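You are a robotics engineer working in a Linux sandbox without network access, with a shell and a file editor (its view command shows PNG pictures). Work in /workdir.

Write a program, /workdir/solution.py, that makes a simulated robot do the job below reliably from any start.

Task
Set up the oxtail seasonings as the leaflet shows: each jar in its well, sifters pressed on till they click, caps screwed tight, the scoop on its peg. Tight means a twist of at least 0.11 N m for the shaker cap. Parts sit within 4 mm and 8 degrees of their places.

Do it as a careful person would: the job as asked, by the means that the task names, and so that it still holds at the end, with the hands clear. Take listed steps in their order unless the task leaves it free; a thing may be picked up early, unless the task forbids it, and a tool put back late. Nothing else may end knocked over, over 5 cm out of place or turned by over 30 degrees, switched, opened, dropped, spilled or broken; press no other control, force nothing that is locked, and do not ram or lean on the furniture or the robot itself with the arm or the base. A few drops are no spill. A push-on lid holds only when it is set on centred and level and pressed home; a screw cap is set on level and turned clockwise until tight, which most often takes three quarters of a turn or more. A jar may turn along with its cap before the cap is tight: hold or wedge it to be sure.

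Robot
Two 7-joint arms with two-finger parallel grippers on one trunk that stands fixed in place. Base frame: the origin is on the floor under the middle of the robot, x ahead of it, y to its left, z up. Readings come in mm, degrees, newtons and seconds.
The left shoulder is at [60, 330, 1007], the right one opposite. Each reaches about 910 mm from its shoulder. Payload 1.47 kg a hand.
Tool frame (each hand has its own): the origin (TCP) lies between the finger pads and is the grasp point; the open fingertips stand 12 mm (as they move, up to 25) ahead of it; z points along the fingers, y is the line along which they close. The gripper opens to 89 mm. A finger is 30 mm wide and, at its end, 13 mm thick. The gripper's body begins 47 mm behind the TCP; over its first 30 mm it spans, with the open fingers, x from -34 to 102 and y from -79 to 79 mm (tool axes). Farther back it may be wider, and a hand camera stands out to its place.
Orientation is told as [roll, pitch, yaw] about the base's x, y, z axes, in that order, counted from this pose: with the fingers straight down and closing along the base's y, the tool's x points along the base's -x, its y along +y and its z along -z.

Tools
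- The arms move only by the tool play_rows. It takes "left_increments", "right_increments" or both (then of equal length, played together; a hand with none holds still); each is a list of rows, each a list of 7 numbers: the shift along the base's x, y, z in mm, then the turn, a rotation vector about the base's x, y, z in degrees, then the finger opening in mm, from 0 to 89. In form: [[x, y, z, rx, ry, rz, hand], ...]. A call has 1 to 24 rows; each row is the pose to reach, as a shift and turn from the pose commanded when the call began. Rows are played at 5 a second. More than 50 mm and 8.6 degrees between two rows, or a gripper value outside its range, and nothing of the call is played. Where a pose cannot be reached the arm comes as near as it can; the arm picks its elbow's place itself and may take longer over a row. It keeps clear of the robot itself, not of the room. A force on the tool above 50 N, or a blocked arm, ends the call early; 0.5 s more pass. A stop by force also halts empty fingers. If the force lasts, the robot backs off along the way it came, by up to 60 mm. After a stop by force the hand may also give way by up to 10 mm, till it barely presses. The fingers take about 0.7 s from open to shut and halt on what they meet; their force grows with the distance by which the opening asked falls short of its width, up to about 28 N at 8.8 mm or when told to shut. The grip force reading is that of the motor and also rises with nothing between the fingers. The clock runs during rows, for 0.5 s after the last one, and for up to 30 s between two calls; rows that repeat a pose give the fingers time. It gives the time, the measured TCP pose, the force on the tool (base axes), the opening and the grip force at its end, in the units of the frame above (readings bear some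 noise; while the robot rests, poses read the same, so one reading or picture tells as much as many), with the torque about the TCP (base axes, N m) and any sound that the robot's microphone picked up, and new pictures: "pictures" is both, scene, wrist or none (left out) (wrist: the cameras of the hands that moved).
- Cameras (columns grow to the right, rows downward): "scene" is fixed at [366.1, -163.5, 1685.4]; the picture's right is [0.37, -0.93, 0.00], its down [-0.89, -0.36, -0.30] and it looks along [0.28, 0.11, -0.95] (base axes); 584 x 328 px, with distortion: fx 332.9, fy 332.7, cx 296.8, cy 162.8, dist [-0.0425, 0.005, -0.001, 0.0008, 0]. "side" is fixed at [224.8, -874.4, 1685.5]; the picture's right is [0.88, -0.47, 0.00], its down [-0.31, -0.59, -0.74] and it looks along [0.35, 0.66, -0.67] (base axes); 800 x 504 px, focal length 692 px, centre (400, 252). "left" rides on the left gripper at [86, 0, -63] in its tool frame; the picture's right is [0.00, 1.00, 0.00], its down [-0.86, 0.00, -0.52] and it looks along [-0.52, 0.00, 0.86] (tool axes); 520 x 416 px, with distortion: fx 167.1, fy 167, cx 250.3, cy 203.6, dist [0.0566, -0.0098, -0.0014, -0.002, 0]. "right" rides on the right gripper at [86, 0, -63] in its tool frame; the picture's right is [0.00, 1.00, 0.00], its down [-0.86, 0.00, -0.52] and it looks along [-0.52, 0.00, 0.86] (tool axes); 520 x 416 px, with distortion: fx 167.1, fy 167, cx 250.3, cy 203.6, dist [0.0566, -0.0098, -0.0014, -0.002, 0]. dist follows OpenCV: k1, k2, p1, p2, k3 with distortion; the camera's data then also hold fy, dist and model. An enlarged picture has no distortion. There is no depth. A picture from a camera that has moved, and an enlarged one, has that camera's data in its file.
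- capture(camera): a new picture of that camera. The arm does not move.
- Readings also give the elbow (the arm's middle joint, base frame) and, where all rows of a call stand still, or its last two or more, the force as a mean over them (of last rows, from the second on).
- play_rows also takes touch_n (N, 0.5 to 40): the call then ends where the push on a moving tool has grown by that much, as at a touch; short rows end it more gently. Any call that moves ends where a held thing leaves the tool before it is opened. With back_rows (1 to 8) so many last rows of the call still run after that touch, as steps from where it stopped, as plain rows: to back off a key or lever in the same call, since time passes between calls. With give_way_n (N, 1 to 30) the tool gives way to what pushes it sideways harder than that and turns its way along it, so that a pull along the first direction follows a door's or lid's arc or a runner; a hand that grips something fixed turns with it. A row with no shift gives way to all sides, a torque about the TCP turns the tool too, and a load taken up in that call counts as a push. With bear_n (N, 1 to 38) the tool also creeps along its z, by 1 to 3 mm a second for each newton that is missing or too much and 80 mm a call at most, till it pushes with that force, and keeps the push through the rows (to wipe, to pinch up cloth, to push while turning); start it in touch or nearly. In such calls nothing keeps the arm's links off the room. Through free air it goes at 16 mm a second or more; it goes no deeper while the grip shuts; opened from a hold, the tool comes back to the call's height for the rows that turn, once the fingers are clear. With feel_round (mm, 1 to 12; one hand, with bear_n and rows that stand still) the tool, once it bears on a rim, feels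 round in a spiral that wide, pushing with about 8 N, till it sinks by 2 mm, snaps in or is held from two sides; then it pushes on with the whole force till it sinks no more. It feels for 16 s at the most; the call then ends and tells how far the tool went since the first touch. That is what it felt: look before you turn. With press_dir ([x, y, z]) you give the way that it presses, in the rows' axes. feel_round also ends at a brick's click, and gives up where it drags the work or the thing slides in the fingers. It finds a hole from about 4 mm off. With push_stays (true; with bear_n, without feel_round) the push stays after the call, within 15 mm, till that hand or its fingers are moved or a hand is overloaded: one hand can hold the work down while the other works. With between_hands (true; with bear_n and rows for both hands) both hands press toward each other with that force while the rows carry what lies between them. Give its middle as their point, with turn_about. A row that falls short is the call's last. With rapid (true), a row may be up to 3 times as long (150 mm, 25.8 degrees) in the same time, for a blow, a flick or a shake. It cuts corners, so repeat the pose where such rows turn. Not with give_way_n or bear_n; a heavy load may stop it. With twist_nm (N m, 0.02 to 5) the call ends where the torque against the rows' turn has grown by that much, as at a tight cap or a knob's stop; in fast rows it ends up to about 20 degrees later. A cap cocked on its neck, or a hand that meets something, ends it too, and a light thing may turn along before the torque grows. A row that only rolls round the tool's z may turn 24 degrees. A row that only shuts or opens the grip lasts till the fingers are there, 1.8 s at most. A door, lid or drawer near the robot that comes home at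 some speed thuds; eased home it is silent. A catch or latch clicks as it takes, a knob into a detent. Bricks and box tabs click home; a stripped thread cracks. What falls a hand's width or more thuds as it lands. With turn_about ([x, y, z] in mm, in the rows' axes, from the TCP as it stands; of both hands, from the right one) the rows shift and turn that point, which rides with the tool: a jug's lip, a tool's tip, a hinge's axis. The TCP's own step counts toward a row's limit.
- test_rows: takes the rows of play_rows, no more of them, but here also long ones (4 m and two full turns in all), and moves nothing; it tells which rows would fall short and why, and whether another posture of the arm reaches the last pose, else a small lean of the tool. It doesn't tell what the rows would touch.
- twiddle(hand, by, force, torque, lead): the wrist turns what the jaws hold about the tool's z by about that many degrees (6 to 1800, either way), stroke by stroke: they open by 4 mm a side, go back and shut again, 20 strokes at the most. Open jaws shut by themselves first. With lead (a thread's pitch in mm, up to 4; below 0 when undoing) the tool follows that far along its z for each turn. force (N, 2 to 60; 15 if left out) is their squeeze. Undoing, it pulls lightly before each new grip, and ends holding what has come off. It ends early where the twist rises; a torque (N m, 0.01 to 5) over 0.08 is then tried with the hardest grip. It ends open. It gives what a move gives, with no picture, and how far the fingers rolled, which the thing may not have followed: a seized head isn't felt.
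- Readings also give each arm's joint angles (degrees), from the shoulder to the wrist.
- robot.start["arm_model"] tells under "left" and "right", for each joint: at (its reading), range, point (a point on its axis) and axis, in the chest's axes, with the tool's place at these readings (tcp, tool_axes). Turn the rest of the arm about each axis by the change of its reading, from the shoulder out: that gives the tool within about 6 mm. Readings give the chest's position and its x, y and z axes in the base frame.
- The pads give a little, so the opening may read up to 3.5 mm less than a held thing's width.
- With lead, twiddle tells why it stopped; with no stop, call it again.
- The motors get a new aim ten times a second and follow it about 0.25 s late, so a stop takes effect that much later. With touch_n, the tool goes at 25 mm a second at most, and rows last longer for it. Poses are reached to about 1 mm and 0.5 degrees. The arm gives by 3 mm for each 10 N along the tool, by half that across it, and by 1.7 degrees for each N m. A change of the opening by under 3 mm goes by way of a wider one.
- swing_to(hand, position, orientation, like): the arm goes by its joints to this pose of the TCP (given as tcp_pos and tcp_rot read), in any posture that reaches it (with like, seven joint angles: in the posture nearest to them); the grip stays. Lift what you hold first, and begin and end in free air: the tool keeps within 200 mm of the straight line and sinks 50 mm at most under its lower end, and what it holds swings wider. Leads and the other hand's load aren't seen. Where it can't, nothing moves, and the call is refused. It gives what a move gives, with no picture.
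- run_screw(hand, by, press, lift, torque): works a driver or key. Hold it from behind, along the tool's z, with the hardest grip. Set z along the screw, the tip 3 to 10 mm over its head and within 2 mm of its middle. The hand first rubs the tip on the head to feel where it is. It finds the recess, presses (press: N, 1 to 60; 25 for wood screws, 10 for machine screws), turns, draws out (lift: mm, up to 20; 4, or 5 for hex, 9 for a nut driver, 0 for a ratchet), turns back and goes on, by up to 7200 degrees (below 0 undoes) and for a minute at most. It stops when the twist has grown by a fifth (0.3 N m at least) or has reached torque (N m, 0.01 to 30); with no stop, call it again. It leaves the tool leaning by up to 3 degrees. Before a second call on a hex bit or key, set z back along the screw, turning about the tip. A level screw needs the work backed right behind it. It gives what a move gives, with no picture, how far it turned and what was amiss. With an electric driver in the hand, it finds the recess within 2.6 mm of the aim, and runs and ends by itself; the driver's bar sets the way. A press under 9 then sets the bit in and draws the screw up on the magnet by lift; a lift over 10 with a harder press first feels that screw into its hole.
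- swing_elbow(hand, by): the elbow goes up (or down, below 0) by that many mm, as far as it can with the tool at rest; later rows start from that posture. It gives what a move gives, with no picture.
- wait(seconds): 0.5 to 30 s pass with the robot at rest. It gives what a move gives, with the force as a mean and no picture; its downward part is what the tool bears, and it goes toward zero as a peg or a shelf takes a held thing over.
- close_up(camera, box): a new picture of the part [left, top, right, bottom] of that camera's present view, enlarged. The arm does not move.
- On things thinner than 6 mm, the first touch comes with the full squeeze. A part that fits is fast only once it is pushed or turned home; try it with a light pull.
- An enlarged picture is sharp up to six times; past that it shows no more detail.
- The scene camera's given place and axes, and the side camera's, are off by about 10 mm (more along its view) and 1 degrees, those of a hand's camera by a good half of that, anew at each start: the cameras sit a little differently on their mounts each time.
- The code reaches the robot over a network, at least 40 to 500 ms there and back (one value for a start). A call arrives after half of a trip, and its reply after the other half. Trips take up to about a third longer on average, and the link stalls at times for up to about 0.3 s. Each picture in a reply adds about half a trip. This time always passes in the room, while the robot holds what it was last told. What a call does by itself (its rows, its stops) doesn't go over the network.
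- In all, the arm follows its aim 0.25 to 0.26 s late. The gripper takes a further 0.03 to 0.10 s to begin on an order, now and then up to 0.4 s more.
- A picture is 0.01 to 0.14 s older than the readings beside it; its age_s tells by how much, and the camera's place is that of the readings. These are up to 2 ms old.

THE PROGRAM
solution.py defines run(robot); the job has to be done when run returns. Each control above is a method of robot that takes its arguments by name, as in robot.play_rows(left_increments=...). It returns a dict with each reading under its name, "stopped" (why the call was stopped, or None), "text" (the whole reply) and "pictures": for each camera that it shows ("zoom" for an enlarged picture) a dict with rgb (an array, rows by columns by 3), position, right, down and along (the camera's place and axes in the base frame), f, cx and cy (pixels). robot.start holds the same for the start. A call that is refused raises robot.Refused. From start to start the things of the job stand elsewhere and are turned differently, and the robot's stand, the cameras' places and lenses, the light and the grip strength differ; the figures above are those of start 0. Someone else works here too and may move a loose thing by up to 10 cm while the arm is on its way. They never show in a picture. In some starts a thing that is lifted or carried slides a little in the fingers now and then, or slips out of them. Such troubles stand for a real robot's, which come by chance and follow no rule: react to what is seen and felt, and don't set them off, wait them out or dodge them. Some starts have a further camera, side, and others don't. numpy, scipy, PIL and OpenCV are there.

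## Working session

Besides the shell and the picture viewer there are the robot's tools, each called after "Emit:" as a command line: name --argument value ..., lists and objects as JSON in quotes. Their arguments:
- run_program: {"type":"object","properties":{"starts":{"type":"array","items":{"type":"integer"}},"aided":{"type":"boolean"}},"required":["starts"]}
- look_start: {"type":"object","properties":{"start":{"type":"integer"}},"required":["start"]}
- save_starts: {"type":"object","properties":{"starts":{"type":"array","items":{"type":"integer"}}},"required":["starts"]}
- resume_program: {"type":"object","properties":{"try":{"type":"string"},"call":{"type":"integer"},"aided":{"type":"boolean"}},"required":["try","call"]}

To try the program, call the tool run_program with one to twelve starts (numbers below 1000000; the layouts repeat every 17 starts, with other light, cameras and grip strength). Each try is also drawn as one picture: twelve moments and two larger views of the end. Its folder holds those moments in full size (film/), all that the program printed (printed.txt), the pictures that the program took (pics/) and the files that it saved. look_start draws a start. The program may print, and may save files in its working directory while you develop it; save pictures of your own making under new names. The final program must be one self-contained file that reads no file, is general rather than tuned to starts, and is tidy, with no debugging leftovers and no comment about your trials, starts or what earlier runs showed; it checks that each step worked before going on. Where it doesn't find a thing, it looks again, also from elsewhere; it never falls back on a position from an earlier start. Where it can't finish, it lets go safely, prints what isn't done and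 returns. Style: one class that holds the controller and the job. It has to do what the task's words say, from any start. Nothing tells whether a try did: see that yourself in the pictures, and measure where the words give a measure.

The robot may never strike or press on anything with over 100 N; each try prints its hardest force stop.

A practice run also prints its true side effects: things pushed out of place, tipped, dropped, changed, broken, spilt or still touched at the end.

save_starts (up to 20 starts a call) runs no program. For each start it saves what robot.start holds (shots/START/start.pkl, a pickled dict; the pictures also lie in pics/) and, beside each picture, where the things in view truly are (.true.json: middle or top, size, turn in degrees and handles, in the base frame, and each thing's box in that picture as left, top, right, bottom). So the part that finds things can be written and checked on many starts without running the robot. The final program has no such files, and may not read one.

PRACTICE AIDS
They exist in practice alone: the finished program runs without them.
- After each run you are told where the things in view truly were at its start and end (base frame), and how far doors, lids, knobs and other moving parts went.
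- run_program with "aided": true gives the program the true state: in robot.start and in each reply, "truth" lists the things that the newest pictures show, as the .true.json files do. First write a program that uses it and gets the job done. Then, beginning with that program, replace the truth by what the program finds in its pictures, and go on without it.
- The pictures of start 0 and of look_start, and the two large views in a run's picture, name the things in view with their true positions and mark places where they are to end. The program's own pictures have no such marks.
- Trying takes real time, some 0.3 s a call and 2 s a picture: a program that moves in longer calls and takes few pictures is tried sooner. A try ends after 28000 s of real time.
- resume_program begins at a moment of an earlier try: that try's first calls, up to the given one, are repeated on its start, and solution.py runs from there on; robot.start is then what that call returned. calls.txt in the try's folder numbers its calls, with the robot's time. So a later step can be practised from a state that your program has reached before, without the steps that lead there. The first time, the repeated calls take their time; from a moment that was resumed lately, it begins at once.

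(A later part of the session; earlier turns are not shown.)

```bash
cd /workdir && cat src/c_edges.py src/d_detect.py
```

```text
# ---------------------------------------------------------------- fitting wire models to pictures

def project(view, points):
    """Pixels of points given in the frame that view['pose'] (the camera's pose) is told in."""
    local = (points - view['pose'][:3, 3]) @ view['pose'][:3, :3]
    return local[..., :2] / np.maximum(local[..., 2:], 1e-3) * view['f'] + view['centre']


def sample(image, pixels):
    flat = pixels.reshape(-1, pixels.shape[-2], 2).astype(np.float32)
    parts = [cv2.remap(image, chunk, None, cv2.INTER_LINEAR, borderMode=cv2.BORDER_REPLICATE)
             for chunk in np.array_split(flat, len(flat) // 30000 + 1)]
    return np.concatenate(parts).reshape(pixels.shape[:-1] + image.shape[2:])


def in_picture(view, pixels, margin=3.0):
    size = np.array(view['rgb'].shape[1::-1])
    return np.all((pixels > margin) & (pixels < size - 1 - margin), axis=-1)


def hidden(eye, points, pose, boxes):
    """Which points are behind one of the boxes, rows of (low corner, high corner) in the given pose."""
    back = inverse(pose)
    eye, ray = carry(back, eye), carry(back, points) - carry(back, eye)
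    ray = np.where(np.abs(ray) < 1e-9, 1e-9, ray)
    mask = np.zeros(points.shape[:-1], bool)
    for low, high in boxes:
        a, b = (low - eye) / ray, (high - eye) / ray
        enter, leave = np.minimum(a, b).max(-1), np.maximum(a, b).min(-1)
        mask |= (enter < leave) & (enter < 1) & (leave > 0)
    return mask


def visible_edges(view, model, pose):
    """Points and directions, in the model's frame, of the edges that the camera can see."""
    eye = carry(inverse(pose), view['pose'][:3, 3])
    edges = model['edges']
    for (x, y), radius, low, high in model.get('tubes', ()):
        away = np.hypot(eye[0] - x, eye[1] - y)
        if away > 1.5 * radius:
            for side in (-1, 1):
                angle = np.arctan2(eye[1] - y, eye[0] - x) + side * np.arccos(radius / away)
                foot = np.array([x + radius * np.cos(angle), y + radius * np.sin(angle), 0])
                edges = np.concatenate([edges, line(foot + low * Z, foot + high * Z, unit(eye - foot), step=2.5)])
    sight = unit(eye - edges[:, 0])
    facing = np.maximum((sight * edges[:, 2]).sum(1), (sight * edges[:, 3]).sum(1)) > 0.12
    points = carry(pose, edges[:, 0])
    keep = facing & in_picture(view, project(view, points))
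    for place, boxes in [(pose, model.get('solids', ()))] + view['screens']:
        keep &= ~hidden(view['pose'][:3, 3], points, place, boxes)
    return edges[keep, 0], edges[keep, 1]


def pixels_per_mm(view, point):
    return view['f'][0] / max((point - view['pose'][:3, 3]) @ view['pose'][:3, 2], 1.0)


def edge_scores(view, model, poses, blur):
    """How well each of some nearby poses lays the model's edges on the picture's, from 0 to 1."""
    middle = poses[len(poses) // 2]
    points, along = visible_edges(view, model, middle)
    if len(points) < 12:
        return np.zeros(len(poses))
    pick = np.linspace(0, len(points) - 1, min(len(points), 160)).astype(int)
    points, along = points[pick], along[pick]
    sigma = max(0.8, blur * pixels_per_mm(view, middle[:3, 3]))
    key = round(np.log2(sigma) * 3)
    if key not in view['fields']:
        smooth = cv2.GaussianBlur(view['tone'], (0, 0), sigma)
        gx, gy = (cv2.Sobel(smooth, cv2.CV_32F, *order) * (sigma / 8) for order in ((1, 0), (0, 1)))
        view['fields'][key] = np.dstack([(gx * gx).sum(2), (gx * gy).sum(2), (gy * gy).sum(2)])
    placed = np.einsum('kij,nj->kni', poses[:, :3, :3], points) + poses[:, None, :3, 3]
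    pixels = project(view, placed)
    tx, ty = unit(project(view, carry(middle, points + along)) - project(view, carry(middle, points))).T
    xx, xy, yy = np.moveaxis(sample(view['fields'][key], pixels), -1, 0)
    across = np.sqrt(np.maximum(xx * ty * ty - 2 * xy * tx * ty + yy * tx * tx, 0))
    lengthwise = np.sqrt(np.maximum(xx + yy - across ** 2, 0))
    strength = np.maximum(across - lengthwise, 0)
    return (strength / (strength + 0.05) * in_picture(view, pixels)).mean(1)


def match_edges(view, model, pose, reach):
    """For each visible edge point, the picture's edge within reach (mm) across it."""
    points, along = visible_edges(view, model, pose)
    if len(points) == 0:
        return points, np.zeros((0, 2)), np.zeros(0), 0
    pixels = project(view, carry(pose, points))
    tangent = unit(project(view, carry(pose, points + along)) - pixels)
    normal = tangent[:, ::-1] * (-1, 1)
    span = max(2.0, reach * pixels_per_mm(view, carry(pose, points.mean(0))))
    steps = np.arange(-np.ceil(span) - 1.5, np.ceil(span) + 1.6, 0.5)
    grid = (pixels[:, None, None] + steps[:, None, None] * normal[:, None, None]
            + np.arange(-2.0, 2.1)[:, None] * tangent[:, None, None])
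    profile = sample(view['smooth'], grid).mean(2)
    slope = np.linalg.norm(profile[:, 2:] - profile[:, :-2], axis=2) / (profile.mean((1, 2))[:, None] + 30)
    offsets = steps[2:-2]
    before, here, after = slope[:, :-2], slope[:, 1:-1], slope[:, 2:]
    peaks = (here >= before) & (here > after) & (here > 0.025)
    merit = peaks * np.sqrt(here) * np.exp(-(offsets / span) ** 2)
    best, rows = merit.argmax(1), np.arange(len(points))
    a, b, c = before[rows, best], here[rows, best], after[rows, best]
    found = merit[rows, best] > 0
    offset = offsets[best] + 0.25 * (c - a) / np.maximum(2 * b - a - c, 1e-9)
    level = (pixels * normal).sum(1) + offset
    return points[found], normal[found], level[found], len(points)


def refine(model, arrange, start, spread, reaches=(3.0, 2.0, 1.2, 0.8, 0.8)):
    """Fits parameters to edges. arrange(parameters) lists (view, model's pose) pairs; spread is the prior.

    Returns the parameters and, for each view, the share of the visible edge points that were met.
    """
    start, spread = np.asarray(start, float), np.asarray(spread, float)
    values = start

    def misses(trial):
        return [((project(view, carry(pose, points)) * normal).sum(1) - level) / noise
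                for (view, pose), (points, normal, level, _), noise in zip(arrange(trial), matches, noises)]

    for reach in reaches:
        matches = [match_edges(view, model, pose, reach) for view, pose in arrange(values)]
        noises = [max(0.5, 0.25 * reach * pixels_per_mm(view, pose[:3, 3])) for view, pose in arrange(values)]
        values = least_squares(
            lambda trial: np.concatenate([np.sign(m) * np.sqrt(np.log1p(m * m)) for m in misses(trial)]
                                         + [(trial - start) / spread]),
            values, x_scale=spread, max_nfev=12).x
    return values, [float((np.abs(m) < 2).sum() / max(match[3], 12)) for m, match in zip(misses(values), matches)]


def tones(rgb):
    """Log brightness, log red over green and log green over blue."""
    red, green, blue = np.moveaxis(np.log(rgb + 20), -1, 0)
    return np.stack([(red + green + blue) / 3, red - green, green - blue], -1)


def camera_pose(picture):
    pose = frame(picture['position'])
    axes = np.column_stack([picture['right'], picture['down'], picture['along']])
    pose[:3, :3] = Rotation.from_matrix(axes).as_matrix()
    return pose


def lens_matrix(picture):
    return np.array([[picture['f'], 0, picture['cx'] - 0.5],
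                     [0, picture.get('fy', picture['f']), picture['cy'] - 0.5], [0, 0, 1]])


def picture_part(picture, centre, radius):
    """The box of a picture that shows a ball, given in the camera's axes."""
    rim = centre + radius * np.array([X, -X, Y, -Y])
    rim[:, :2] = np.clip(rim[:, :2] / np.maximum(rim[:, 2:], 1.0), -1.5, 1.5)
    rim[:, 2] = 1.0
    pixels = cv2.projectPoints(rim, np.zeros(3), np.zeros(3), lens_matrix(picture),
                               np.array(picture.get('dist', np.zeros(5)), float))[0][:, 0]
    size = np.array(picture['rgb'].shape[1::-1])
    low = np.clip(pixels.min(0), 0, size - 40)
    return [int(v) for v in (*low, *np.clip(pixels.max(0), low + 40, size))]


def make_view(picture, pose, screens=()):
    """A picture without distortion, ready for fitting. Screens are (pose, boxes) that stand in its way."""
    rgb, lens = picture['rgb'].astype(np.float32), lens_matrix(picture)
    if picture.get('dist') is not None:
        maps = cv2.initUndistortRectifyMap(lens, np.array(picture['dist'], float), None, lens, rgb.shape[1::-1],
                                           cv2.CV_32FC1)
        rgb = cv2.remap(rgb, *maps, cv2.INTER_LINEAR, borderMode=cv2.BORDER_REPLICATE)
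    smooth = cv2.GaussianBlur(rgb, (0, 0), 0.7)
    return dict(rgb=rgb, smooth=smooth, tone=tones(smooth) * np.float32([1, 2, 1.4]), fields={},
                screens=list(screens), pose=pose, f=lens.diagonal()[:2], centre=lens[:2, 2])


def search(view, model, seeds, offsets, blur, keep=3):
    """The best few of the seed poses, each shifted by whichever of the offsets suits it, and unlike one another."""
    found = []
    for seed in seeds:
        poses = np.repeat(seed[None], len(offsets), 0)
        poses[:, :3, 3] += offsets
        scores = edge_scores(view, model, poses, blur)
        for _ in range(keep):
            best = scores.argmax()
            found.append((scores[best], poses[best]))
            scores = np.where(np.linalg.norm(offsets - offsets[best], axis=1) < 3 * blur, 0, scores)
    kept = []
    for _, pose in sorted(found, key=lambda item: -item[0]):
        if len(kept) < keep and all(np.linalg.norm(pose[:3, 3] - other[:3, 3]) > 3 * blur
                                    or np.linalg.norm(turn_between(pose, other)) > 12 for other in kept):
            kept.append(pose)
    return kept


def grid(step, *halves):
    """Offsets along x, y and z, centred on zero."""
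    return np.array(list(itertools.product(*[np.arange(-(half // step), half // step + 0.5) * step
                                             for half in halves])))


def polish(view, model, poses, spread, reaches=(3.0, 2.0, 1.2, 0.8, 0.8)):
    """Refines each pose within spread (shifts and turns in its own axes); gives the best and its share of edges."""
    results = []
    for pose in poses:
        values, (share,) = refine(model, lambda v: [(view, pose @ frame(v[:3], v[3:]))], np.zeros(6), spread, reaches)
        results.append((pose @ frame(values[:3], values[3:]), share))
    return max(results, key=lambda result: result[1])


def fit_standing(view, kind, guess, reach, swing, lift=1e-3):
    """Pose of a thing that stands level within reach (mm) and swing (degrees) of a guess, and its share of edges."""
    model = MODELS[kind]
    turn_step = {'jar': 7.5, 'scoop': 2.0, 'rack': 1.5}.get(kind)
    swing = min(swing, (model['period'] or 0) / 2)
    yaws = grid(turn_step, swing)[:, 0] if turn_step else [0]
    step = max(1.2, reach / 22)
    seeds = search(view, model, [guess @ upright((0, 0, 0), yaw) for yaw in yaws], grid(step, reach, reach, 0),
                   0.75 * step)
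    return polish(view, model, seeds, (4, 4, lift, 1e-3, 1e-3, 6 if turn_step else 1e-3), (2.0, 1.2, 0.8, 0.8))


# ---------------------------------------------------------------- spotting things on the table by their colour

CELL = 3.0
MAP_X, MAP_Y = np.arange(450.0, 1000.0, CELL), np.arange(-600.0, 600.0, CELL)


def disc(low, high):
    return lambda x, y: (np.hypot(x, y) >= low) & (np.hypot(x, y) < high)


def near_scoop(low, high):
    def mask(x, y):
        gap = np.minimum(np.hypot(x - np.clip(x, -35, 62), y) - 7.5, np.hypot(x - BOWL_X, y) - 18)
        return (gap >= low) & (gap < high)
    return mask


def rack_top(x, y):
    return (np.abs(y) < 76) & (x > -54) & (x < -18) | (np.abs(y) < 12) & (x > 0) & (x < 56)


def near_rack(x, y):
    gap = np.maximum(np.abs(x) - 61, np.abs(y) - 82)
    return (gap > 4) & (gap < 26)


# For each look: its tones less those of the table's wood, their spread, the height at which to look for it,
# its inside, its surroundings and the turns to try.
LOOKS = {
    'rack': ((0.27, -0.07, 0.05), (0.14, 0.035, 0.045), 14, rack_top, near_rack, range(-40, 41, 5)),
    'curry': ((0.07, 0.07, 0.5), (0.22, 0.08, 0.16), 75, disc(0, 15), disc(45, 60), [0]),
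    'allspice': ((-0.56, 0.0, -0.1), (0.18, 0.08, 0.06), 70, disc(0, 17), disc(45, 60), [0]),
    'sifter': ((0.49, -0.22, -0.24), (0.18, 0.06, 0.06), 8, disc(0, 16), disc(24, 36), [0]),
    'red': ((-0.08, 0.62, -0.28), (0.25, 0.28, 0.1), 20, disc(0, 19), disc(31, 42), [0]),
    'green': ((-0.14, -0.62, 0.04), (0.25, 0.18, 0.1), 20, disc(0, 19), disc(31, 42), [0]),
    'scoop': ((-0.7, -0.22, -0.26), (0.4, 0.08, 0.07), 11, near_scoop(-20, -2), near_scoop(6, 16), range(0, 360, 8)),
}
WOOD_SPREAD = (0.22, 0.04, 0.055)


def map_points(height):
    return np.stack(np.meshgrid(MAP_X, MAP_Y, [height], indexing='ij'), -1)[:, :, 0]


def table_map(view, height):
    """The picture's tones on a level plane, less those of the wood, and where the camera sees that plane."""
    points = map_points(height)
    pixels = project(view, points)
    seen = in_picture(view, pixels, 1.0)
    for place, boxes in view['screens']:
        seen &= ~hidden(view['pose'][:3, 3], points, place, boxes)
    tone = tones(sample(view['rgb'], pixels))
    woody = (seen & (tone[..., 1] > 0.1) & (tone[..., 2] > 0.1)
             & (np.abs(points[..., 0] - 690) < 170) & (np.abs(points[..., 1]) < 350))
    wood = np.median(tone[woody], axis=0) if woody.any() else np.zeros(3)
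    return np.where(seen[..., None], tone - wood, 0).astype(np.float32), seen


def likeness(tone, middle, spread):
    return np.exp(-0.5 * (((tone - middle) / spread) ** 2).sum(-1)).astype(np.float32)


def mean_within(field, shape, yaw, half=120.0):
    """At each cell, the field's mean over a shape that lies there."""
    x, y = np.meshgrid(*[np.arange(-half, half + 1, CELL)] * 2, indexing='ij')
    cos, sin = np.cos(np.radians(yaw)), np.sin(np.radians(yaw))
    kernel = shape(x * cos + y * sin, y * cos - x * sin).astype(np.float32)
    return cv2.filter2D(field, -1, kernel / kernel.sum())


def spot(view, look, table, barred, count=4):
    """Likely poses of a thing with their scores, the best first. barred(points) tells where it cannot be."""
    middle, spread, height, inside, outside, yaws = LOOKS[look]
    tone, seen = table_map(view, table + height)
    own, wood = likeness(tone, middle, spread), likeness(tone, 0, WOOD_SPREAD)
    if look != 'rack':
        wood = np.maximum(wood, likeness(tone, *LOOKS['rack'][:2]))
    own, wood = seen * own / (own + wood + 0.05), wood / (own + wood + 0.01)
    scores = np.array([mean_within(own, inside, yaw) * mean_within(wood, outside, yaw) for yaw in yaws])
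    points = map_points(table + height)
    best = np.where(barred(points), 0, scores.max(0))
    poses = []
    while len(poses) < count and best.max() > 0.1:
        i, j = np.unravel_index(best.argmax(), best.shape)
        poses.append((upright((MAP_X[i], MAP_Y[j], table), yaws[scores[:, i, j].argmax()]), best[i, j]))
        best[np.linalg.norm(points - points[i, j], axis=-1) < 36] = 0
    return poses


def clutter_gaps(view, table, known):
    """For each cell, the distance to the nearest place that is neither bare wood nor one of the known obstacles."""
    tone, seen = table_map(view, table + 10)
    odd = (np.abs(tone[..., 1]) > 0.12) | (np.abs(tone[..., 2]) > 0.14) | ~seen
    for pose, lumps in known:
        odd &= ~hidden(view['pose'][:3, 3], map_points(table), pose, bounds(lumps, 6.0))
    odd = cv2.morphologyEx(odd.astype(np.uint8), cv2.MORPH_OPEN, np.ones((5, 5), np.uint8))
    return cv2.distanceTransform(1 - odd, cv2.DIST_L2, 5) * CELL


def at_cells(field, points):
    return field[np.clip(np.searchsorted(MAP_X, points[:, 0]), 0, len(MAP_X) - 1),
                 np.clip(np.searchsorted(MAP_Y, points[:, 1]), 0, len(MAP_Y) - 1)]


# For each look: a circle on its top (centre, radius) and the limits of its two colour tones there.
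HUES = {
    'curry': ((0, 0, 92.3), 9, (0.05, 0.48), (0.7, 3)), 'allspice': ((0, 0, 92.3), 9, (0.06, -0.08), (0.6, 0.45)),
    'red': ((0, 0, 23), 15, (0.33, -0.3), (3, 0.4)), 'green': ((0, 0, 23), 15, (-3, -0.2), (-0.1, 0.8)),
    'sifter': ((0, 0, 9), 15, (-0.2, -0.2), (0.2, 0.25)), 'scoop': ((35, 0, 12), 5, (-0.2, -0.2), (0.2, 0.2)),
}


def has_hue(view, look, pose):
    centre, radius, low, high = HUES[look]
    pixels = project(view, carry(pose, ring(np.array(centre), radius, 24)[:, 0]))
    hue = np.median(tones(sample(view['smooth'], pixels)), axis=0)[1:]
    return bool(np.all((hue > low) & (hue < high)))


def find_leaflet(view, table):
    """Pose of the middle of the leaflet's foot, x pointing behind it; None if no such white board shows."""
    tone, _ = table_map(view, table)
    white = np.clip(tone @ np.float32((0.3, -1, -1)), 0, 0.5) * (tone[..., 1] > -0.6)

    def strip(side, yaw):
        mean, square = (mean_within(power, lambda x, y: (np.abs(y) < 210) & (np.abs(x - 6.5 * side) < 6.4), yaw, 222.0)
                        for power in (white, white ** 2))
        return side * mean - 0.5 * np.sqrt(np.maximum(square - mean ** 2, 0))

    yaws = np.arange(-24, 25, 1.5)
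    scores = np.array([strip(1, yaw) + strip(-1, yaw) for yaw in yaws])
    scores[:, MAP_X < 760] = 0
    turn, i, j = np.unravel_index(scores.argmax(), scores.shape)
    return upright((MAP_X[i], MAP_Y[j], table), yaws[turn]) if scores.max() > 0.1 else None
```

```bash
cd /workdir && cat src/f_room.py dev/aid.py dev/build.sh dev/sum.py dev/l.sh dev/ed.py
```

```text
# ---------------------------------------------------------------- what the hand must keep clear of
# A lump is a box (low corner, high corner) swollen sideways by a radius.

def lump(low, high, radius=0.0):
    return np.array(low, float), np.array(high, float), radius


def post(x, y, radius, height):
    return lump((x, y, 0), (x, y, height), radius)


LUMPS = {
    'rack': [lump((-61.2, -82.1, 0), (61, 82.1, PLATE_TOP - 5)), lump((-7.1, -82.1, 0), (61, 82.1, BLOCK_TOP)),
             lump((-10.5, -104, 0), (12.3, 104, 5)), post(*PEG, 3, 25), lump((-53.2, -13, 0), (-27.4, -7, 10))],
    'jar': [lump((-21, -21, 0), (21, 21, 82), 2), post(0, 0, 19, JAR_HEIGHT)],
    'sifter': [post(0, 0, 19, SIFTER_HEIGHT)],
    'cap': [post(0, 0, 23, CAP_HEIGHT)],
    'scoop': [lump((-35, -7.5, 0), (69.4, 7.5, HANDLE_HEIGHT)), post(BOWL_X, 0, 18, 18)],
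    'leaflet': [lump((0, -212, 0), (140, 212, 300))],
}


def bounds(lumps, margin=0.0):
    return [box(low - (radius, radius, 0) - margin, high + (radius, radius, 0) + margin) for low, high, radius in lumps]


def lump_distance(points, lumps):
    nearest = np.full(len(points), np.inf)
    for low, high, radius in lumps:
        x, y, z = np.maximum(low - points, points - high).T
        level = np.hypot(np.maximum(x, 0), np.maximum(y, 0)) + np.minimum(np.maximum(x, y), 0) - radius
        nearest = np.minimum(nearest, np.hypot(np.maximum(level, 0), np.maximum(z, 0))
                             + np.minimum(np.maximum(level, z), 0))
    return nearest


def clearance(points, obstacles, enough=40.0):
    """Least distance from the points to obstacles, given as (pose, lumps); no more than enough."""
    least = enough
    for pose, lumps in obstacles:
        local = carry(inverse(pose), points)
        boxes = np.array(bounds(lumps, least))
        local = local[((local > boxes[:, 0].min(0)) & (local < boxes[:, 1].max(0))).all(1)]
        if len(local):
            least = min(least, lump_distance(local, lumps).min())
    return least


def lump_skin(lumps):
    points = []
    for low, high, radius in lumps:
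        rim = ring(0 * Z, radius, 12 if radius > 3 else 1)[:, 0]
        points.append((skin([(low, high)], 10.0)[:, None] + rim).reshape(-1, 3))
    return np.unique(np.concatenate(points), axis=0)


# ---------------------------------------------------------------- ways to take hold

WIDTHS = {'jar': 46.0, 'sifter': 38.0, 'cap': 46.0, 'scoop': 15.0}
BOWL_WIDTH = 36.0
PITCHES = (0, -5, 5, -10, 10, -15, 15, -20, 20, -25, 25, -30, -35, -40, -45, -50)


def low_grip(width, pitch, floor, rise, along=0.0, spin=0.0):
    """A grip near the fingertips. Their lowest corner is floor above the thing's foot, and the pads
    meet the upright through the given place at most rise above that."""
    sine = np.sin(np.radians(pitch))
    x = np.sign(sine) * max(15 - rise / max(abs(sine), 1e-6), 0)
    height = floor + 15 * abs(sine) - x * sine
    return tool_pose((along, 0, height), spin, pitch) @ shift(-x, 0, -tip_depth(width))


def grips(kind, pitch, makeshift=False):
    """Tool poses in the thing's own frame, each with a cost. Makeshift ones only serve to move it aside."""
    if kind == 'jar':
        return [(0, tool_pose((0, 0, 68), 0, pitch))]
    if kind == 'sifter':
        return [(0, low_grip(WIDTHS[kind], pitch, 1.3, 2.0))]
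    if kind == 'cap':
        return [(0, low_grip(WIDTHS[kind], pitch, 4.0, 5.0))]
    found = [(cost + (spin == 0) * 2, low_grip(WIDTHS[kind], pitch, 3.0, 2.5, along, spin))
             for cost, along in ((0, -12.5), (2, 32)) for spin in (180, 0)]
    if makeshift:
        found += [(3 + abs(skew) / 12, low_grip(BOWL_WIDTH, pitch, 3.0, 4.0, BOWL_X, spin + skew))
                  for spin in (180, 0) for skew in (0, -12, 12, -24, 24)]
    return found


def width_at(kind, grip):
    """How wide a thing is between the pads of this grip."""
    return BOWL_WIDTH if kind == 'scoop' and carry(grip, 24 * Z)[0] < -32 else WIDTHS[kind]


def alike(kind, pose):
    """The poses in which a thing of this kind lies just as in the given one."""
    period = MODELS[kind]['period'] or 15.0
    return [pose @ upright((0, 0, 0), yaw) for yaw in np.arange(0, 360, period)]


def blend(start, end, share):
    pose = frame(rotvec=turn_between(start, end) * share) @ start
    pose[:3, 3] = start[:3, 3] + (end[:3, 3] - start[:3, 3]) * share
    return pose


def steps(start, end, stride, turn=6.0):
    """Poses from just after start up to end, at most stride (mm) and turn (degrees) apart."""
    count = int(max(np.linalg.norm(end[:3, 3] - start[:3, 3]) / stride,
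                    np.linalg.norm(turn_between(start, end)) / turn) - 1e-6) + 1
    return [blend(start, end, k / count) for k in range(1, count + 1)]


def arch(shoulder, start, goal, spin, height, back, stride):
    """A way that rises to a height and draws back, crosses over while it spins by so much, and comes down."""
    angles = tool_angles(start)
    change = np.r_[spin, (tool_angles(goal) - angles)[1:]]
    first, last = (np.r_[pose[:2, 3] - (back, 0), height] for pose in (start, goal))
    count = int(max(np.linalg.norm(last - first) / stride, np.linalg.norm(change) / 6.0)) + 1
    over = [within_reach(shoulder, tool_pose(first + (last - first) * k / count, *(angles + change * k / count)))
            for k in range(count + 1)]
    corners = [start] + over + [goal]
    return [pose for a, b in zip(corners, corners[1:]) if not np.allclose(a, b, atol=1e-3)
            for pose in steps(a, b, 1.2 * stride, 6.5)]


import copy, pickle, time, traceback
STATES = {}
LOG = open('log.txt', 'w')
PICS = []
def log(*a):
    print(' '.join(map(str, a)).replace(', ', ','), file=LOG, flush=True)
def r1(v): return (np.round(np.asarray(v, float), 1) + 0.0).tolist()
TRUE = {'square curry jar': 'jar', 'square allspice jar': 'jar', 'sifter': 'sifter', 'shaker cap': 'cap', 'measuring scoop': 'scoop'}
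MID = {'jar': 50.3, 'sifter': 4.4, 'cap': 11.4, 'scoop': 9}
def off(truth, name, pose):
    """estimate minus truth"""
    if pose is None or not truth: return ''
    k = KINDS[name]; c = carry(pose, MID[k] * Z)
    T = [t for t in truth if TRUE.get(t['name']) == k]
    if not T: return 'no truth'
    t = min(T, key=lambda t: np.linalg.norm(c - t['centre']))
    return f"off{r1(c - t['centre'])} yaw{wrap(heading(pose[:3,0]) - t['yaw'], MODELS[k]['period'] or 1e-3):.0f} tilt{tilt_of(pose):.0f}/{t['tilt']}"
class Spy:
    def __init__(self, robot): self.r = robot; self.start = robot.start; self.Refused = robot.Refused; self.truth = robot.start.get('truth'); self.n = 0
    def __getattr__(self, k):
        def call(**a):
            try: out = getattr(self.r, k)(**a)
            except self.Refused as e: log('  ! REFUSED', k, e); raise
            if k == 'swing_to': log('  ! swing', a['hand'], out[a['hand'] + '_joint angles'], out['stopped'])
            if k == 'test_rows' and 'every row is in reach' not in out: log('  ! test', out['text'][:200].split('\n')[0])
            self.truth = out.get('truth'); self.n += 1; return out
        return call
def save(): pickle.dump(PICS, open('pics.pkl', 'wb')); pickle.dump(STATES, open('states.pkl', 'wb'))
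def resumed(robot, number, state=None):
    spy = Spy(robot); now = robot.start
    spy.start = pickle.load(open(f'/workdir/shots/{number}/start.pkl', 'rb'))
    job = Aid(spy); job.now = now; job.aim = {h: job.tool(h) for h in SIDES}
    job.__dict__.update(state or {})
    return job
def true_of(truth, name, near):
    return min((t for t in truth if TRUE.get(t['name']) == KINDS[name]), key=lambda t: np.linalg.norm(near - np.array(t['centre'])))
_fit, _polish = fit_standing, polish
LAST = {}
def polish(*a, **k):
    out = _polish(*a, **k); LAST['pose'], LAST['share'] = out; return out
def short(v):
    if isinstance(v, np.ndarray) and v.shape == (4, 4): return str(np.round(v[:3, 3]).astype(int).tolist())
    if isinstance(v, (str, int, float, bool, np.bool_, type(None))): return str(v)
    return '.'
def traced(name):
    def method(self, *a, **k):
        log(f'>{name}', *map(short, a), f"@{getattr(self.robot, 'n', 0)}")
        STATES[(name, getattr(self.robot, 'n', 0))] = copy.deepcopy(({k: v for k, v in self.__dict__.items() if k not in ('robot', 'now', 'lenses')}, a))
        out = getattr(super(Aid, self), name)(*a, **k)
        if out is False or name in ('calibrate_hand', 'screw_tight'): log(f'<{name}', short(out))
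        return out
    return method
class Aid(Job):
    def play(self, hand, poses, trust=1.0, **options):
        ok = super().play(hand, poses, trust, **options)
        n = self.now; t = self.tool(hand); goal = poses[-1]
        err = np.r_[t[:3,3]-goal[:3,3], np.linalg.norm(turn_between(goal,t))]
        flag = not ok or n.get('heard') or options.keys() - {'touch_n'} or np.linalg.norm(err) > 6 or np.linalg.norm(n[hand + '_force']) > 4.5
        log('  !' if flag else '  .', f"{n['time']:.0f}s #{self.robot.n} {hand[0]} n{len(poses)} {options or ''} at{r1(t[:3,3])} a{np.round(tool_angles(t)).astype(int).tolist()} e{r1(err)} F{r1(n.get(hand+'_mean force', n[hand+'_force']))} T{n[hand+'_torque']} w{n[hand+'_width']} j{np.round(n[hand+'_joint angles'][:3]).astype(int).tolist()}",
            (n['stopped'] or '').split('): ')[-1][:40], *[f'{k[-12:]}={v}' for k, v in n.items() if k not in self.robot.start and k not in ('stopped', 'text') and 'allow a turn' not in k and 'mean force' not in k and 'stopped' not in k and k != 'truth'])
        return ok
    def look(self, camera, centre=None, radius=0.0):
        v = super().look(camera, centre, radius)
        PICS.append(dict(camera=camera, things=dict(self.things), held=self.held, in_hand=self.in_hand, truth=self.robot.truth, time=self.now['time'], radius=radius,
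                         pic=dict(rgb=v['rgb'].astype(np.uint8)), **{k: v[k] for k in v if k in ('pose', 'f', 'centre', 'tool', 'screens')}))
        return v
    def examine(self, camera, name, guess, *a):
        pose = super().examine(camera, name, guess, *a)
        PICS[-1].update(name=name, guess=guess, args=a, fit=LAST['pose'], share=LAST['share'], ok=pose is not None)
        log(f'  p{len(PICS) - 1} examine', camera, name, f"{LAST['share']:.2f}", 'moved', r1((LAST['pose'] - guess)[:3, 3]), off(self.robot.truth, name, LAST['pose']), '' if pose is not None else 'REJECTED')
        return pose
    def measure_held(self, hand):
        before = self.in_hand
        out = super().measure_held(hand); d = self.debug; tool = PICS[-1]['tool']
        PICS[-1].update(name=self.held, fit=tool @ self.in_hand, guess=tool @ before)
        log(f'  p{len(PICS) - 1} held', out, f'{d[0]:.2f}', r1(d[2][:3, 3]), f'free {d[1]:.2f}', r1(d[3][:3, 3]), f'{tilt_of(d[3]):.0f}', 'prior', off(self.robot.truth, self.held, tool @ before), 'now', off(self.robot.truth, self.held, tool @ self.in_hand))
        return out
    def take(self, name, hand, grip, source):
        log('>take', name, hand, np.round(tool_angles(source @ grip)).tolist(), r1(grip[:3, 3]), f'@{self.robot.n}')
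        out = super().take(name, hand, grip, source)
        if not out: log('<take False')
        return out
    def calibrate_hand(self, hand):
        out = super().calibrate_hand(hand); c = self.correction[hand]
        log('calibrated', hand, r1(c[:3, 3]), np.round(turn_between(np.eye(4), c), 2).tolist(), None if out is None else (r1(out[:3, 3]), round(heading(out[:3, 0]), 2)))
        return out
for _n in ('put', 'put_aside', 'survey', 'screw_tight', 'confirm', 'feel_in', 'seat', 'set_down', 'press_on', 'hover', 'seat_cap', 'seat_jar', 'seat_sifter', 'seat_scoop'): setattr(Aid, _n, traced(_n))
def run(robot):
    try: Aid(Spy(robot)).run()
    finally: save()
#!/bin/bash
cd /workdir; cat src/*.py > solution.py; for f in "$@"; do cat $f >> solution.py; done; python3 -m py_compile solution.py
"""sum.py RUN [starts]: one line per try, and its unusual events"""
import glob,re,sys
for d in sorted(glob.glob(f'/workdir/runs/{sys.argv[1]}_start*'),key=lambda d:int(d.split('start')[-1])):
    n=d.split('start')[-1]
    if sys.argv[2:] and n not in sys.argv[2:]: continue
    L=open(d+'/log.txt').read().split('\n'); print('==',n,open(d+'/printed.txt').read().strip()[-150:])
    cur='';out=[]
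    for l in L:
        m=re.match(r'>(put|screw_tight|put_aside) (.*) @(\d+)',l)
        if m: cur=f'{m[2]}@{m[3]}'
        ev=None
        if l.startswith('<') and 'True' not in l: ev=l
        elif l.startswith(('>survey','>put_aside','>set_down','>feel_in')) and cur: ev=' '.join(l.split()[:1])
        elif l.startswith('>put_aside'): ev=l
        elif 'REJECTED' in l: ev=' '.join(l.split()[i] for i in (0,2,3))+' '+re.search(r' (\d\.\d\d) ',l)[1]+' REJ'
        elif 'left the tool' in l: ev='LEFT '+l.split()[2]
        elif 'REFUSED' in l or '! test' in l or 'the arm can' in l: ev=l.strip()[:20]+'..'+l[l.find('(row'):][:70]
        elif '! swing' in l: ev='swing'
        elif ' held ' in l and 'free' in l:
            m=re.search(r'held (\w+) (\S+) .* free (\S+) (\S+) (\d+)',l)
            if m[1]=='False' or float(m[3])>float(m[2])+0.1: ev=f'{l.split()[0]} held {m[2]}/{m[3]} {m[4]} {m[5]}'
        elif 'heard=' in l and 'heard=snap' not in l: ev='HEARD '+l[l.find('heard='):][:30]
        if ev: out.append((cur,ev))
    last=None;s=''
    for c,e in out:
        s+=(f'\n  [{c}] ' if c!=last else '; ')+e; last=c
    print('\n'.join(x[:420] for x in s[1:].split('\n')))
#!/bin/bash
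# l.sh RUN START FROM_CALL LINES : compact log from a call on
f=$(ls -d /workdir/runs/$1_start$2 | tail -1)
sed -n "/[#@]$3\b/,\$p" $f/log.txt | head -$4 | sed -E "s/ j\[[^]]*\]//; s/ T\[[^]]*\]//; s/the force on the tool changed by as much/TOUCH/; s/\{'touch_n': ([0-9]+)\}/t\1/; s/\{'bear_n': ([0-9]+)[^}]*\}/bear\1/; s/\.0\b//g" | cut -c1-210
class Ed:
    def __init__(s,p): s.p='/workdir/'+p; s.s=open(s.p).read()
    def rep(s,a,b):
        assert s.s.count(a)==1,(s.s.count(a),a); s.s=s.s.replace(a,b); s.save()
    def between(s,a,b,new):
        i=s.s.index(a); j=s.s.index(b,i); s.s=s.s[:i]+new+s.s[j:]; s.save()
    def save(s): open(s.p,'w').write(s.s)
```

```bash
cd /workdir && python3 dev/sum.py 026 | head -70; python3 dev/sum.py 025 | head -50
```

```text
== 8 All steps are done.
  [] swing
  [curry@54] p22 held 0.52/0.85 [1.6,-0.7,0.5] 0
  [allspice@74] >feel_in
  [second sifter curry@95] >feel_in
  [first sifter allspice@116] >feel_in
  [scoop@249] >put_aside; >set_down
== 9 All steps are done.
  [] swing
  [curry@52] p22 held 0.54/0.71 [0.7,-1.8,3.8] 1; >feel_in
  [allspice@73] swing
  [first sifter curry@98] p29 right first 0.00 REJ; <take False; >survey; LEFT #128; <hover False; <seat False; >survey
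  [green@269] swing
  [scoop@304] >set_down; <seat False
== 10 All steps are done.
  [] swing
  [allspice@74] >feel_in
  [red curry@144] <seat_cap False
  [green allspice@214] p43 left green 0.07 REJ; <take False; >survey
== 11 All steps are done.
  [] swing
== 12 All steps are done.
  [] swing
  [curry@54] p22 held 0.64/0.87 [-1.5,-0.2,-5.7] 3; >feel_in
  [allspice@75] swing; p26 held 0.47/0.83 [-4.0,-0.3,-10.5] 4
  [first sifter curry@100] swing
  [second sifter allspice@127] >feel_in
  [scoop@262] p48 held 0.76/0.95 [-2.7,0.2,-2.1] 2
== 13 All steps are done.
  [] swing; swing
  [curry@52] >feel_in
  [allspice@74] >feel_in
  [second sifter curry@95] >feel_in
  [green@230] swing
  [scoop@267] >put_aside; >set_down
== 14 All steps are done.
  [] swing
  [first sifter@53] >put_aside; >set_down
  [curry@74] swing
  [red@208] swing
  [scoop@301] swing
== 15 All steps are done.
  [] swing
  [curry@52] p22 held 0.52/0.82 [-1.1,0.4,-1.5] 0
  [first sifter curry@94] swing; <take False; >survey; p38 held 0.66/0.93 [2.6,0.9,0.4] 9; >feel_in
  [second sifter allspice@141] LEFT #153; <hover False; <seat False; >survey; >feel_in
  [red curry@184] swing
  [scoop@305] swing; p63 held 0.49/0.94 [4.3,-0.2,-7.0] 13
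== 16 All steps are done.
  [] swing
  [allspice@75] >feel_in
  [first sifter curry@97] swing; >feel_in
  [second sifter allspice@124] p34 held 0.83/0.97 [-0.2,0.4,1.0] 1
== 1 All steps are done.
  [] swing; swing
  [scoop@53] >put_aside; >set_down
  [curry@74] >feel_in
  [allspice@95] p30 held 0.58/0.84 [1.2,-1.4,0.3] 0; >feel_in
  [first sifter curry@116] >feel_in; p38 held 0.34/0.92 [4.4,-1.2,4.4] 20; >feel_in
  [second sifter allspice@160] >feel_in
== 2 All steps are done.
  [] swing
  [allspice@73] >feel_in
  [first sifter allspice@121] swing; <take False; >survey
  [scoop@285] p55 held 0.77/0.88 [2.1,-1.0,1.8] 2
== 4 All steps are done.
  [] swing
  [curry@51] >feel_in
  [allspice@72] >feel_in
  [second sifter curry@94] p30 held 0.75/0.94 [-1.4,1.1,4.4] 1; >feel_in
  [first sifter allspice@116] >feel_in
== 5 All steps are done.
  [] swing; swing
  [allspice@52] p22 held 0.37/0.88 [2.3,0.6,0.2] 0; >feel_in
  [curry@75] swing; >feel_in
  [first sifter curry@100] >feel_in
  [second sifter allspice@121] p34 held 0.85/0.96 [2.0,0.1,0.0] 5; >feel_in
  [scoop@260] >put_aside; >set_down; swing
== 6 All steps are done.
  [] swing
  [first sifter@54] >put_aside; >set_down
  [curry@76] swing; >feel_in
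  [allspice@101] >feel_in
  [first sifter curry@124] >feel_in
  [red curry@173] swing
  [scoop@298] swing; >set_down; <seat False
== 7 All steps are done.
  [scoop@55] >put_aside; >set_down
  [curry@76] swing; >feel_in
  [allspice@101] >feel_in
  [first sifter curry@122] <take False; >survey; >feel_in
  [second sifter allspice@172] >feel_in
```

```bash
cd /workdir && grep -n "put scoop" runs/025_start6/log.txt runs/026_start9/log.txt; sed -n '/>put scoop/,$p' runs/025_start6/log.txt | grep -v "^  \. " | sed -E "s/ j\[[^]]*\]//; s/ T\[[^]]*\]//; s/the force on the tool changed by as much/TOUCH/" | cut -c1-230 | head -60
```

```text
runs/025_start6/log.txt:304:>put scoop @298
runs/026_start9/log.txt:308:>put scoop @304
>put scoop @298
>take scoop left [109.0,5.0,0.0] [-10.3,0.0,29.2] @298
  ! swing right [-30.7,-33.1,-1.9,131.6,-1.0,81.3,-152.2] None
  p50 examine left scoop 0.91 moved [0.7,0.2,0.0] off[-0.2,-0.6,-0.6] yaw0 tilt0/0 
  p51 examine left scoop 0.82 moved [-0.1,0.3,0.0] off[-0.3,-0.3,-0.6] yaw0 tilt0/0 
>seat left [654,9,747] @313
>hover left [654,9,747] 21.0 @313
  p52 held True 0.99 [-0.8,0.8,0.8] free 0.98 [-0.5,0.8,1.3] 1 prior off[-1.5,-1.2,-0.6] yaw0 tilt6/6 now off[-0.8,-0.3,0.3] yaw0 tilt6/6
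>seat_scoop left [654,9,747] @319
  ! 698s #320 l n9 {'touch_n': 3} at[650.8,18.1,780.3] a[91,6,-6] e[0.9,0.5,11.8,0.1] F[-0.8,0.1,0.3] w16.2 TOUCH
>hover left [654,9,747] 21.0 @321
  p53 held True 0.99 [0.2,0.0,0.3] free 0.99 [0.3,0.0,0.5] 0 prior off[0.0,-0.3,0.0] yaw0 tilt6/6 now off[0.0,-0.4,0.3] yaw0 tilt6/6
>seat_scoop left [654,9,747] @327
  ! 708s #328 l n10 {'touch_n': 3} at[650.3,17.7,780.9] a[91,6,-6] e[0.3,0.1,12.7,0.3] F[-0.5,1.5,-0.6] w16.2 TOUCH
>hover left [654,10,747] 21.0 @329
  p54 held True 0.96 [0.1,0.0,0.1] free 0.96 [0.1,0.0,0.2] 0 prior off[-0.6,-0.1,0.8] yaw0 tilt6/6 now off[-0.6,-0.3,0.9] yaw0 tilt6/6
>seat_scoop left [654,10,747] @335
  ! 719s #336 l n10 {'touch_n': 3} at[650.3,19.7,780.2] a[91,6,-6] e[0.3,0.8,12.1,0.3] F[1.9,-0.8,0.2] w16.2 TOUCH
>hover left [654,8,747] 21.0 @337
  p55 held True 0.98 [-0.1,0.0,-0.1] free 0.98 [-0.1,0.0,-0.1] 0 prior off[-0.6,0.5,0.9] yaw0 tilt6/6 now off[-0.6,0.6,0.8] yaw0 tilt6/6
>seat_scoop left [654,8,747] @343
  ! 730s #344 l n10 {'touch_n': 3} at[650.5,15.6,793.4] a[91,6,-6] e[0.5,-0.9,25.3,0.3] F[-1.1,-0.1,1.4] w16.2 TOUCH
>set_down left @345
>hover left [560,0,739] 6.0 @345
  p56 held True 0.93 [0.0,0.1,0.0] free 0.93 [0.0,0.1,0.0] 0 prior off[-0.5,-0.3,1.2] yaw-0 tilt0/1 now off[-0.4,-0.4,1.2] yaw-0 tilt0/1
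  ! 742s #352 l n6 {'touch_n': 3} at[559.0,8.3,768.8] a[90,6,0] e[-0.2,-0.2,8.1,0.5] F[-0.5,0.6,-0.5] w16.2 TOUCH
>confirm left scoop [560,0,739] @354
  p57 examine left scoop 0.89 moved [-1.3,-1.5,0.0] off[-0.3,0.5,-0.6] yaw0 tilt0/0 
<seat False
>take scoop left [90.0,5.0,0.0] [-10.3,0.0,29.2] @355
  p58 examine left scoop 0.88 moved [0.0,0.0,0.0] off[-0.4,0.5,-0.6] yaw0 tilt0/0 
  p59 examine left scoop 0.86 moved [-0.2,0.2,0.0] off[-0.6,0.7,-0.6] yaw0 tilt0/0 
>seat left [654,9,747] @365
>hover left [654,9,747] 21.0 @365
  p60 held True 0.93 [-1.0,0.8,0.9] free 0.98 [-0.7,0.8,1.5] 1 prior off[-1.0,-0.4,-1.0] yaw-0 tilt6/6 now off[-0.3,0.7,0.0] yaw-0 tilt6/6
>seat_scoop left [654,9,747] @371
  ! 775s #372 l n10 {'touch_n': 3} at[650.5,19.8,778.3] a[91,5,-6] e[0.6,1.2,9.3,0.2] F[0.0,0.6,0.0] w16.0 TOUCH
>confirm left scoop [654,9,747] @374
  p61 examine left scoop 0.84 moved [-0.5,0.3,0.0] off[0.2,0.4,-0.9] yaw-0 tilt0/0 
```

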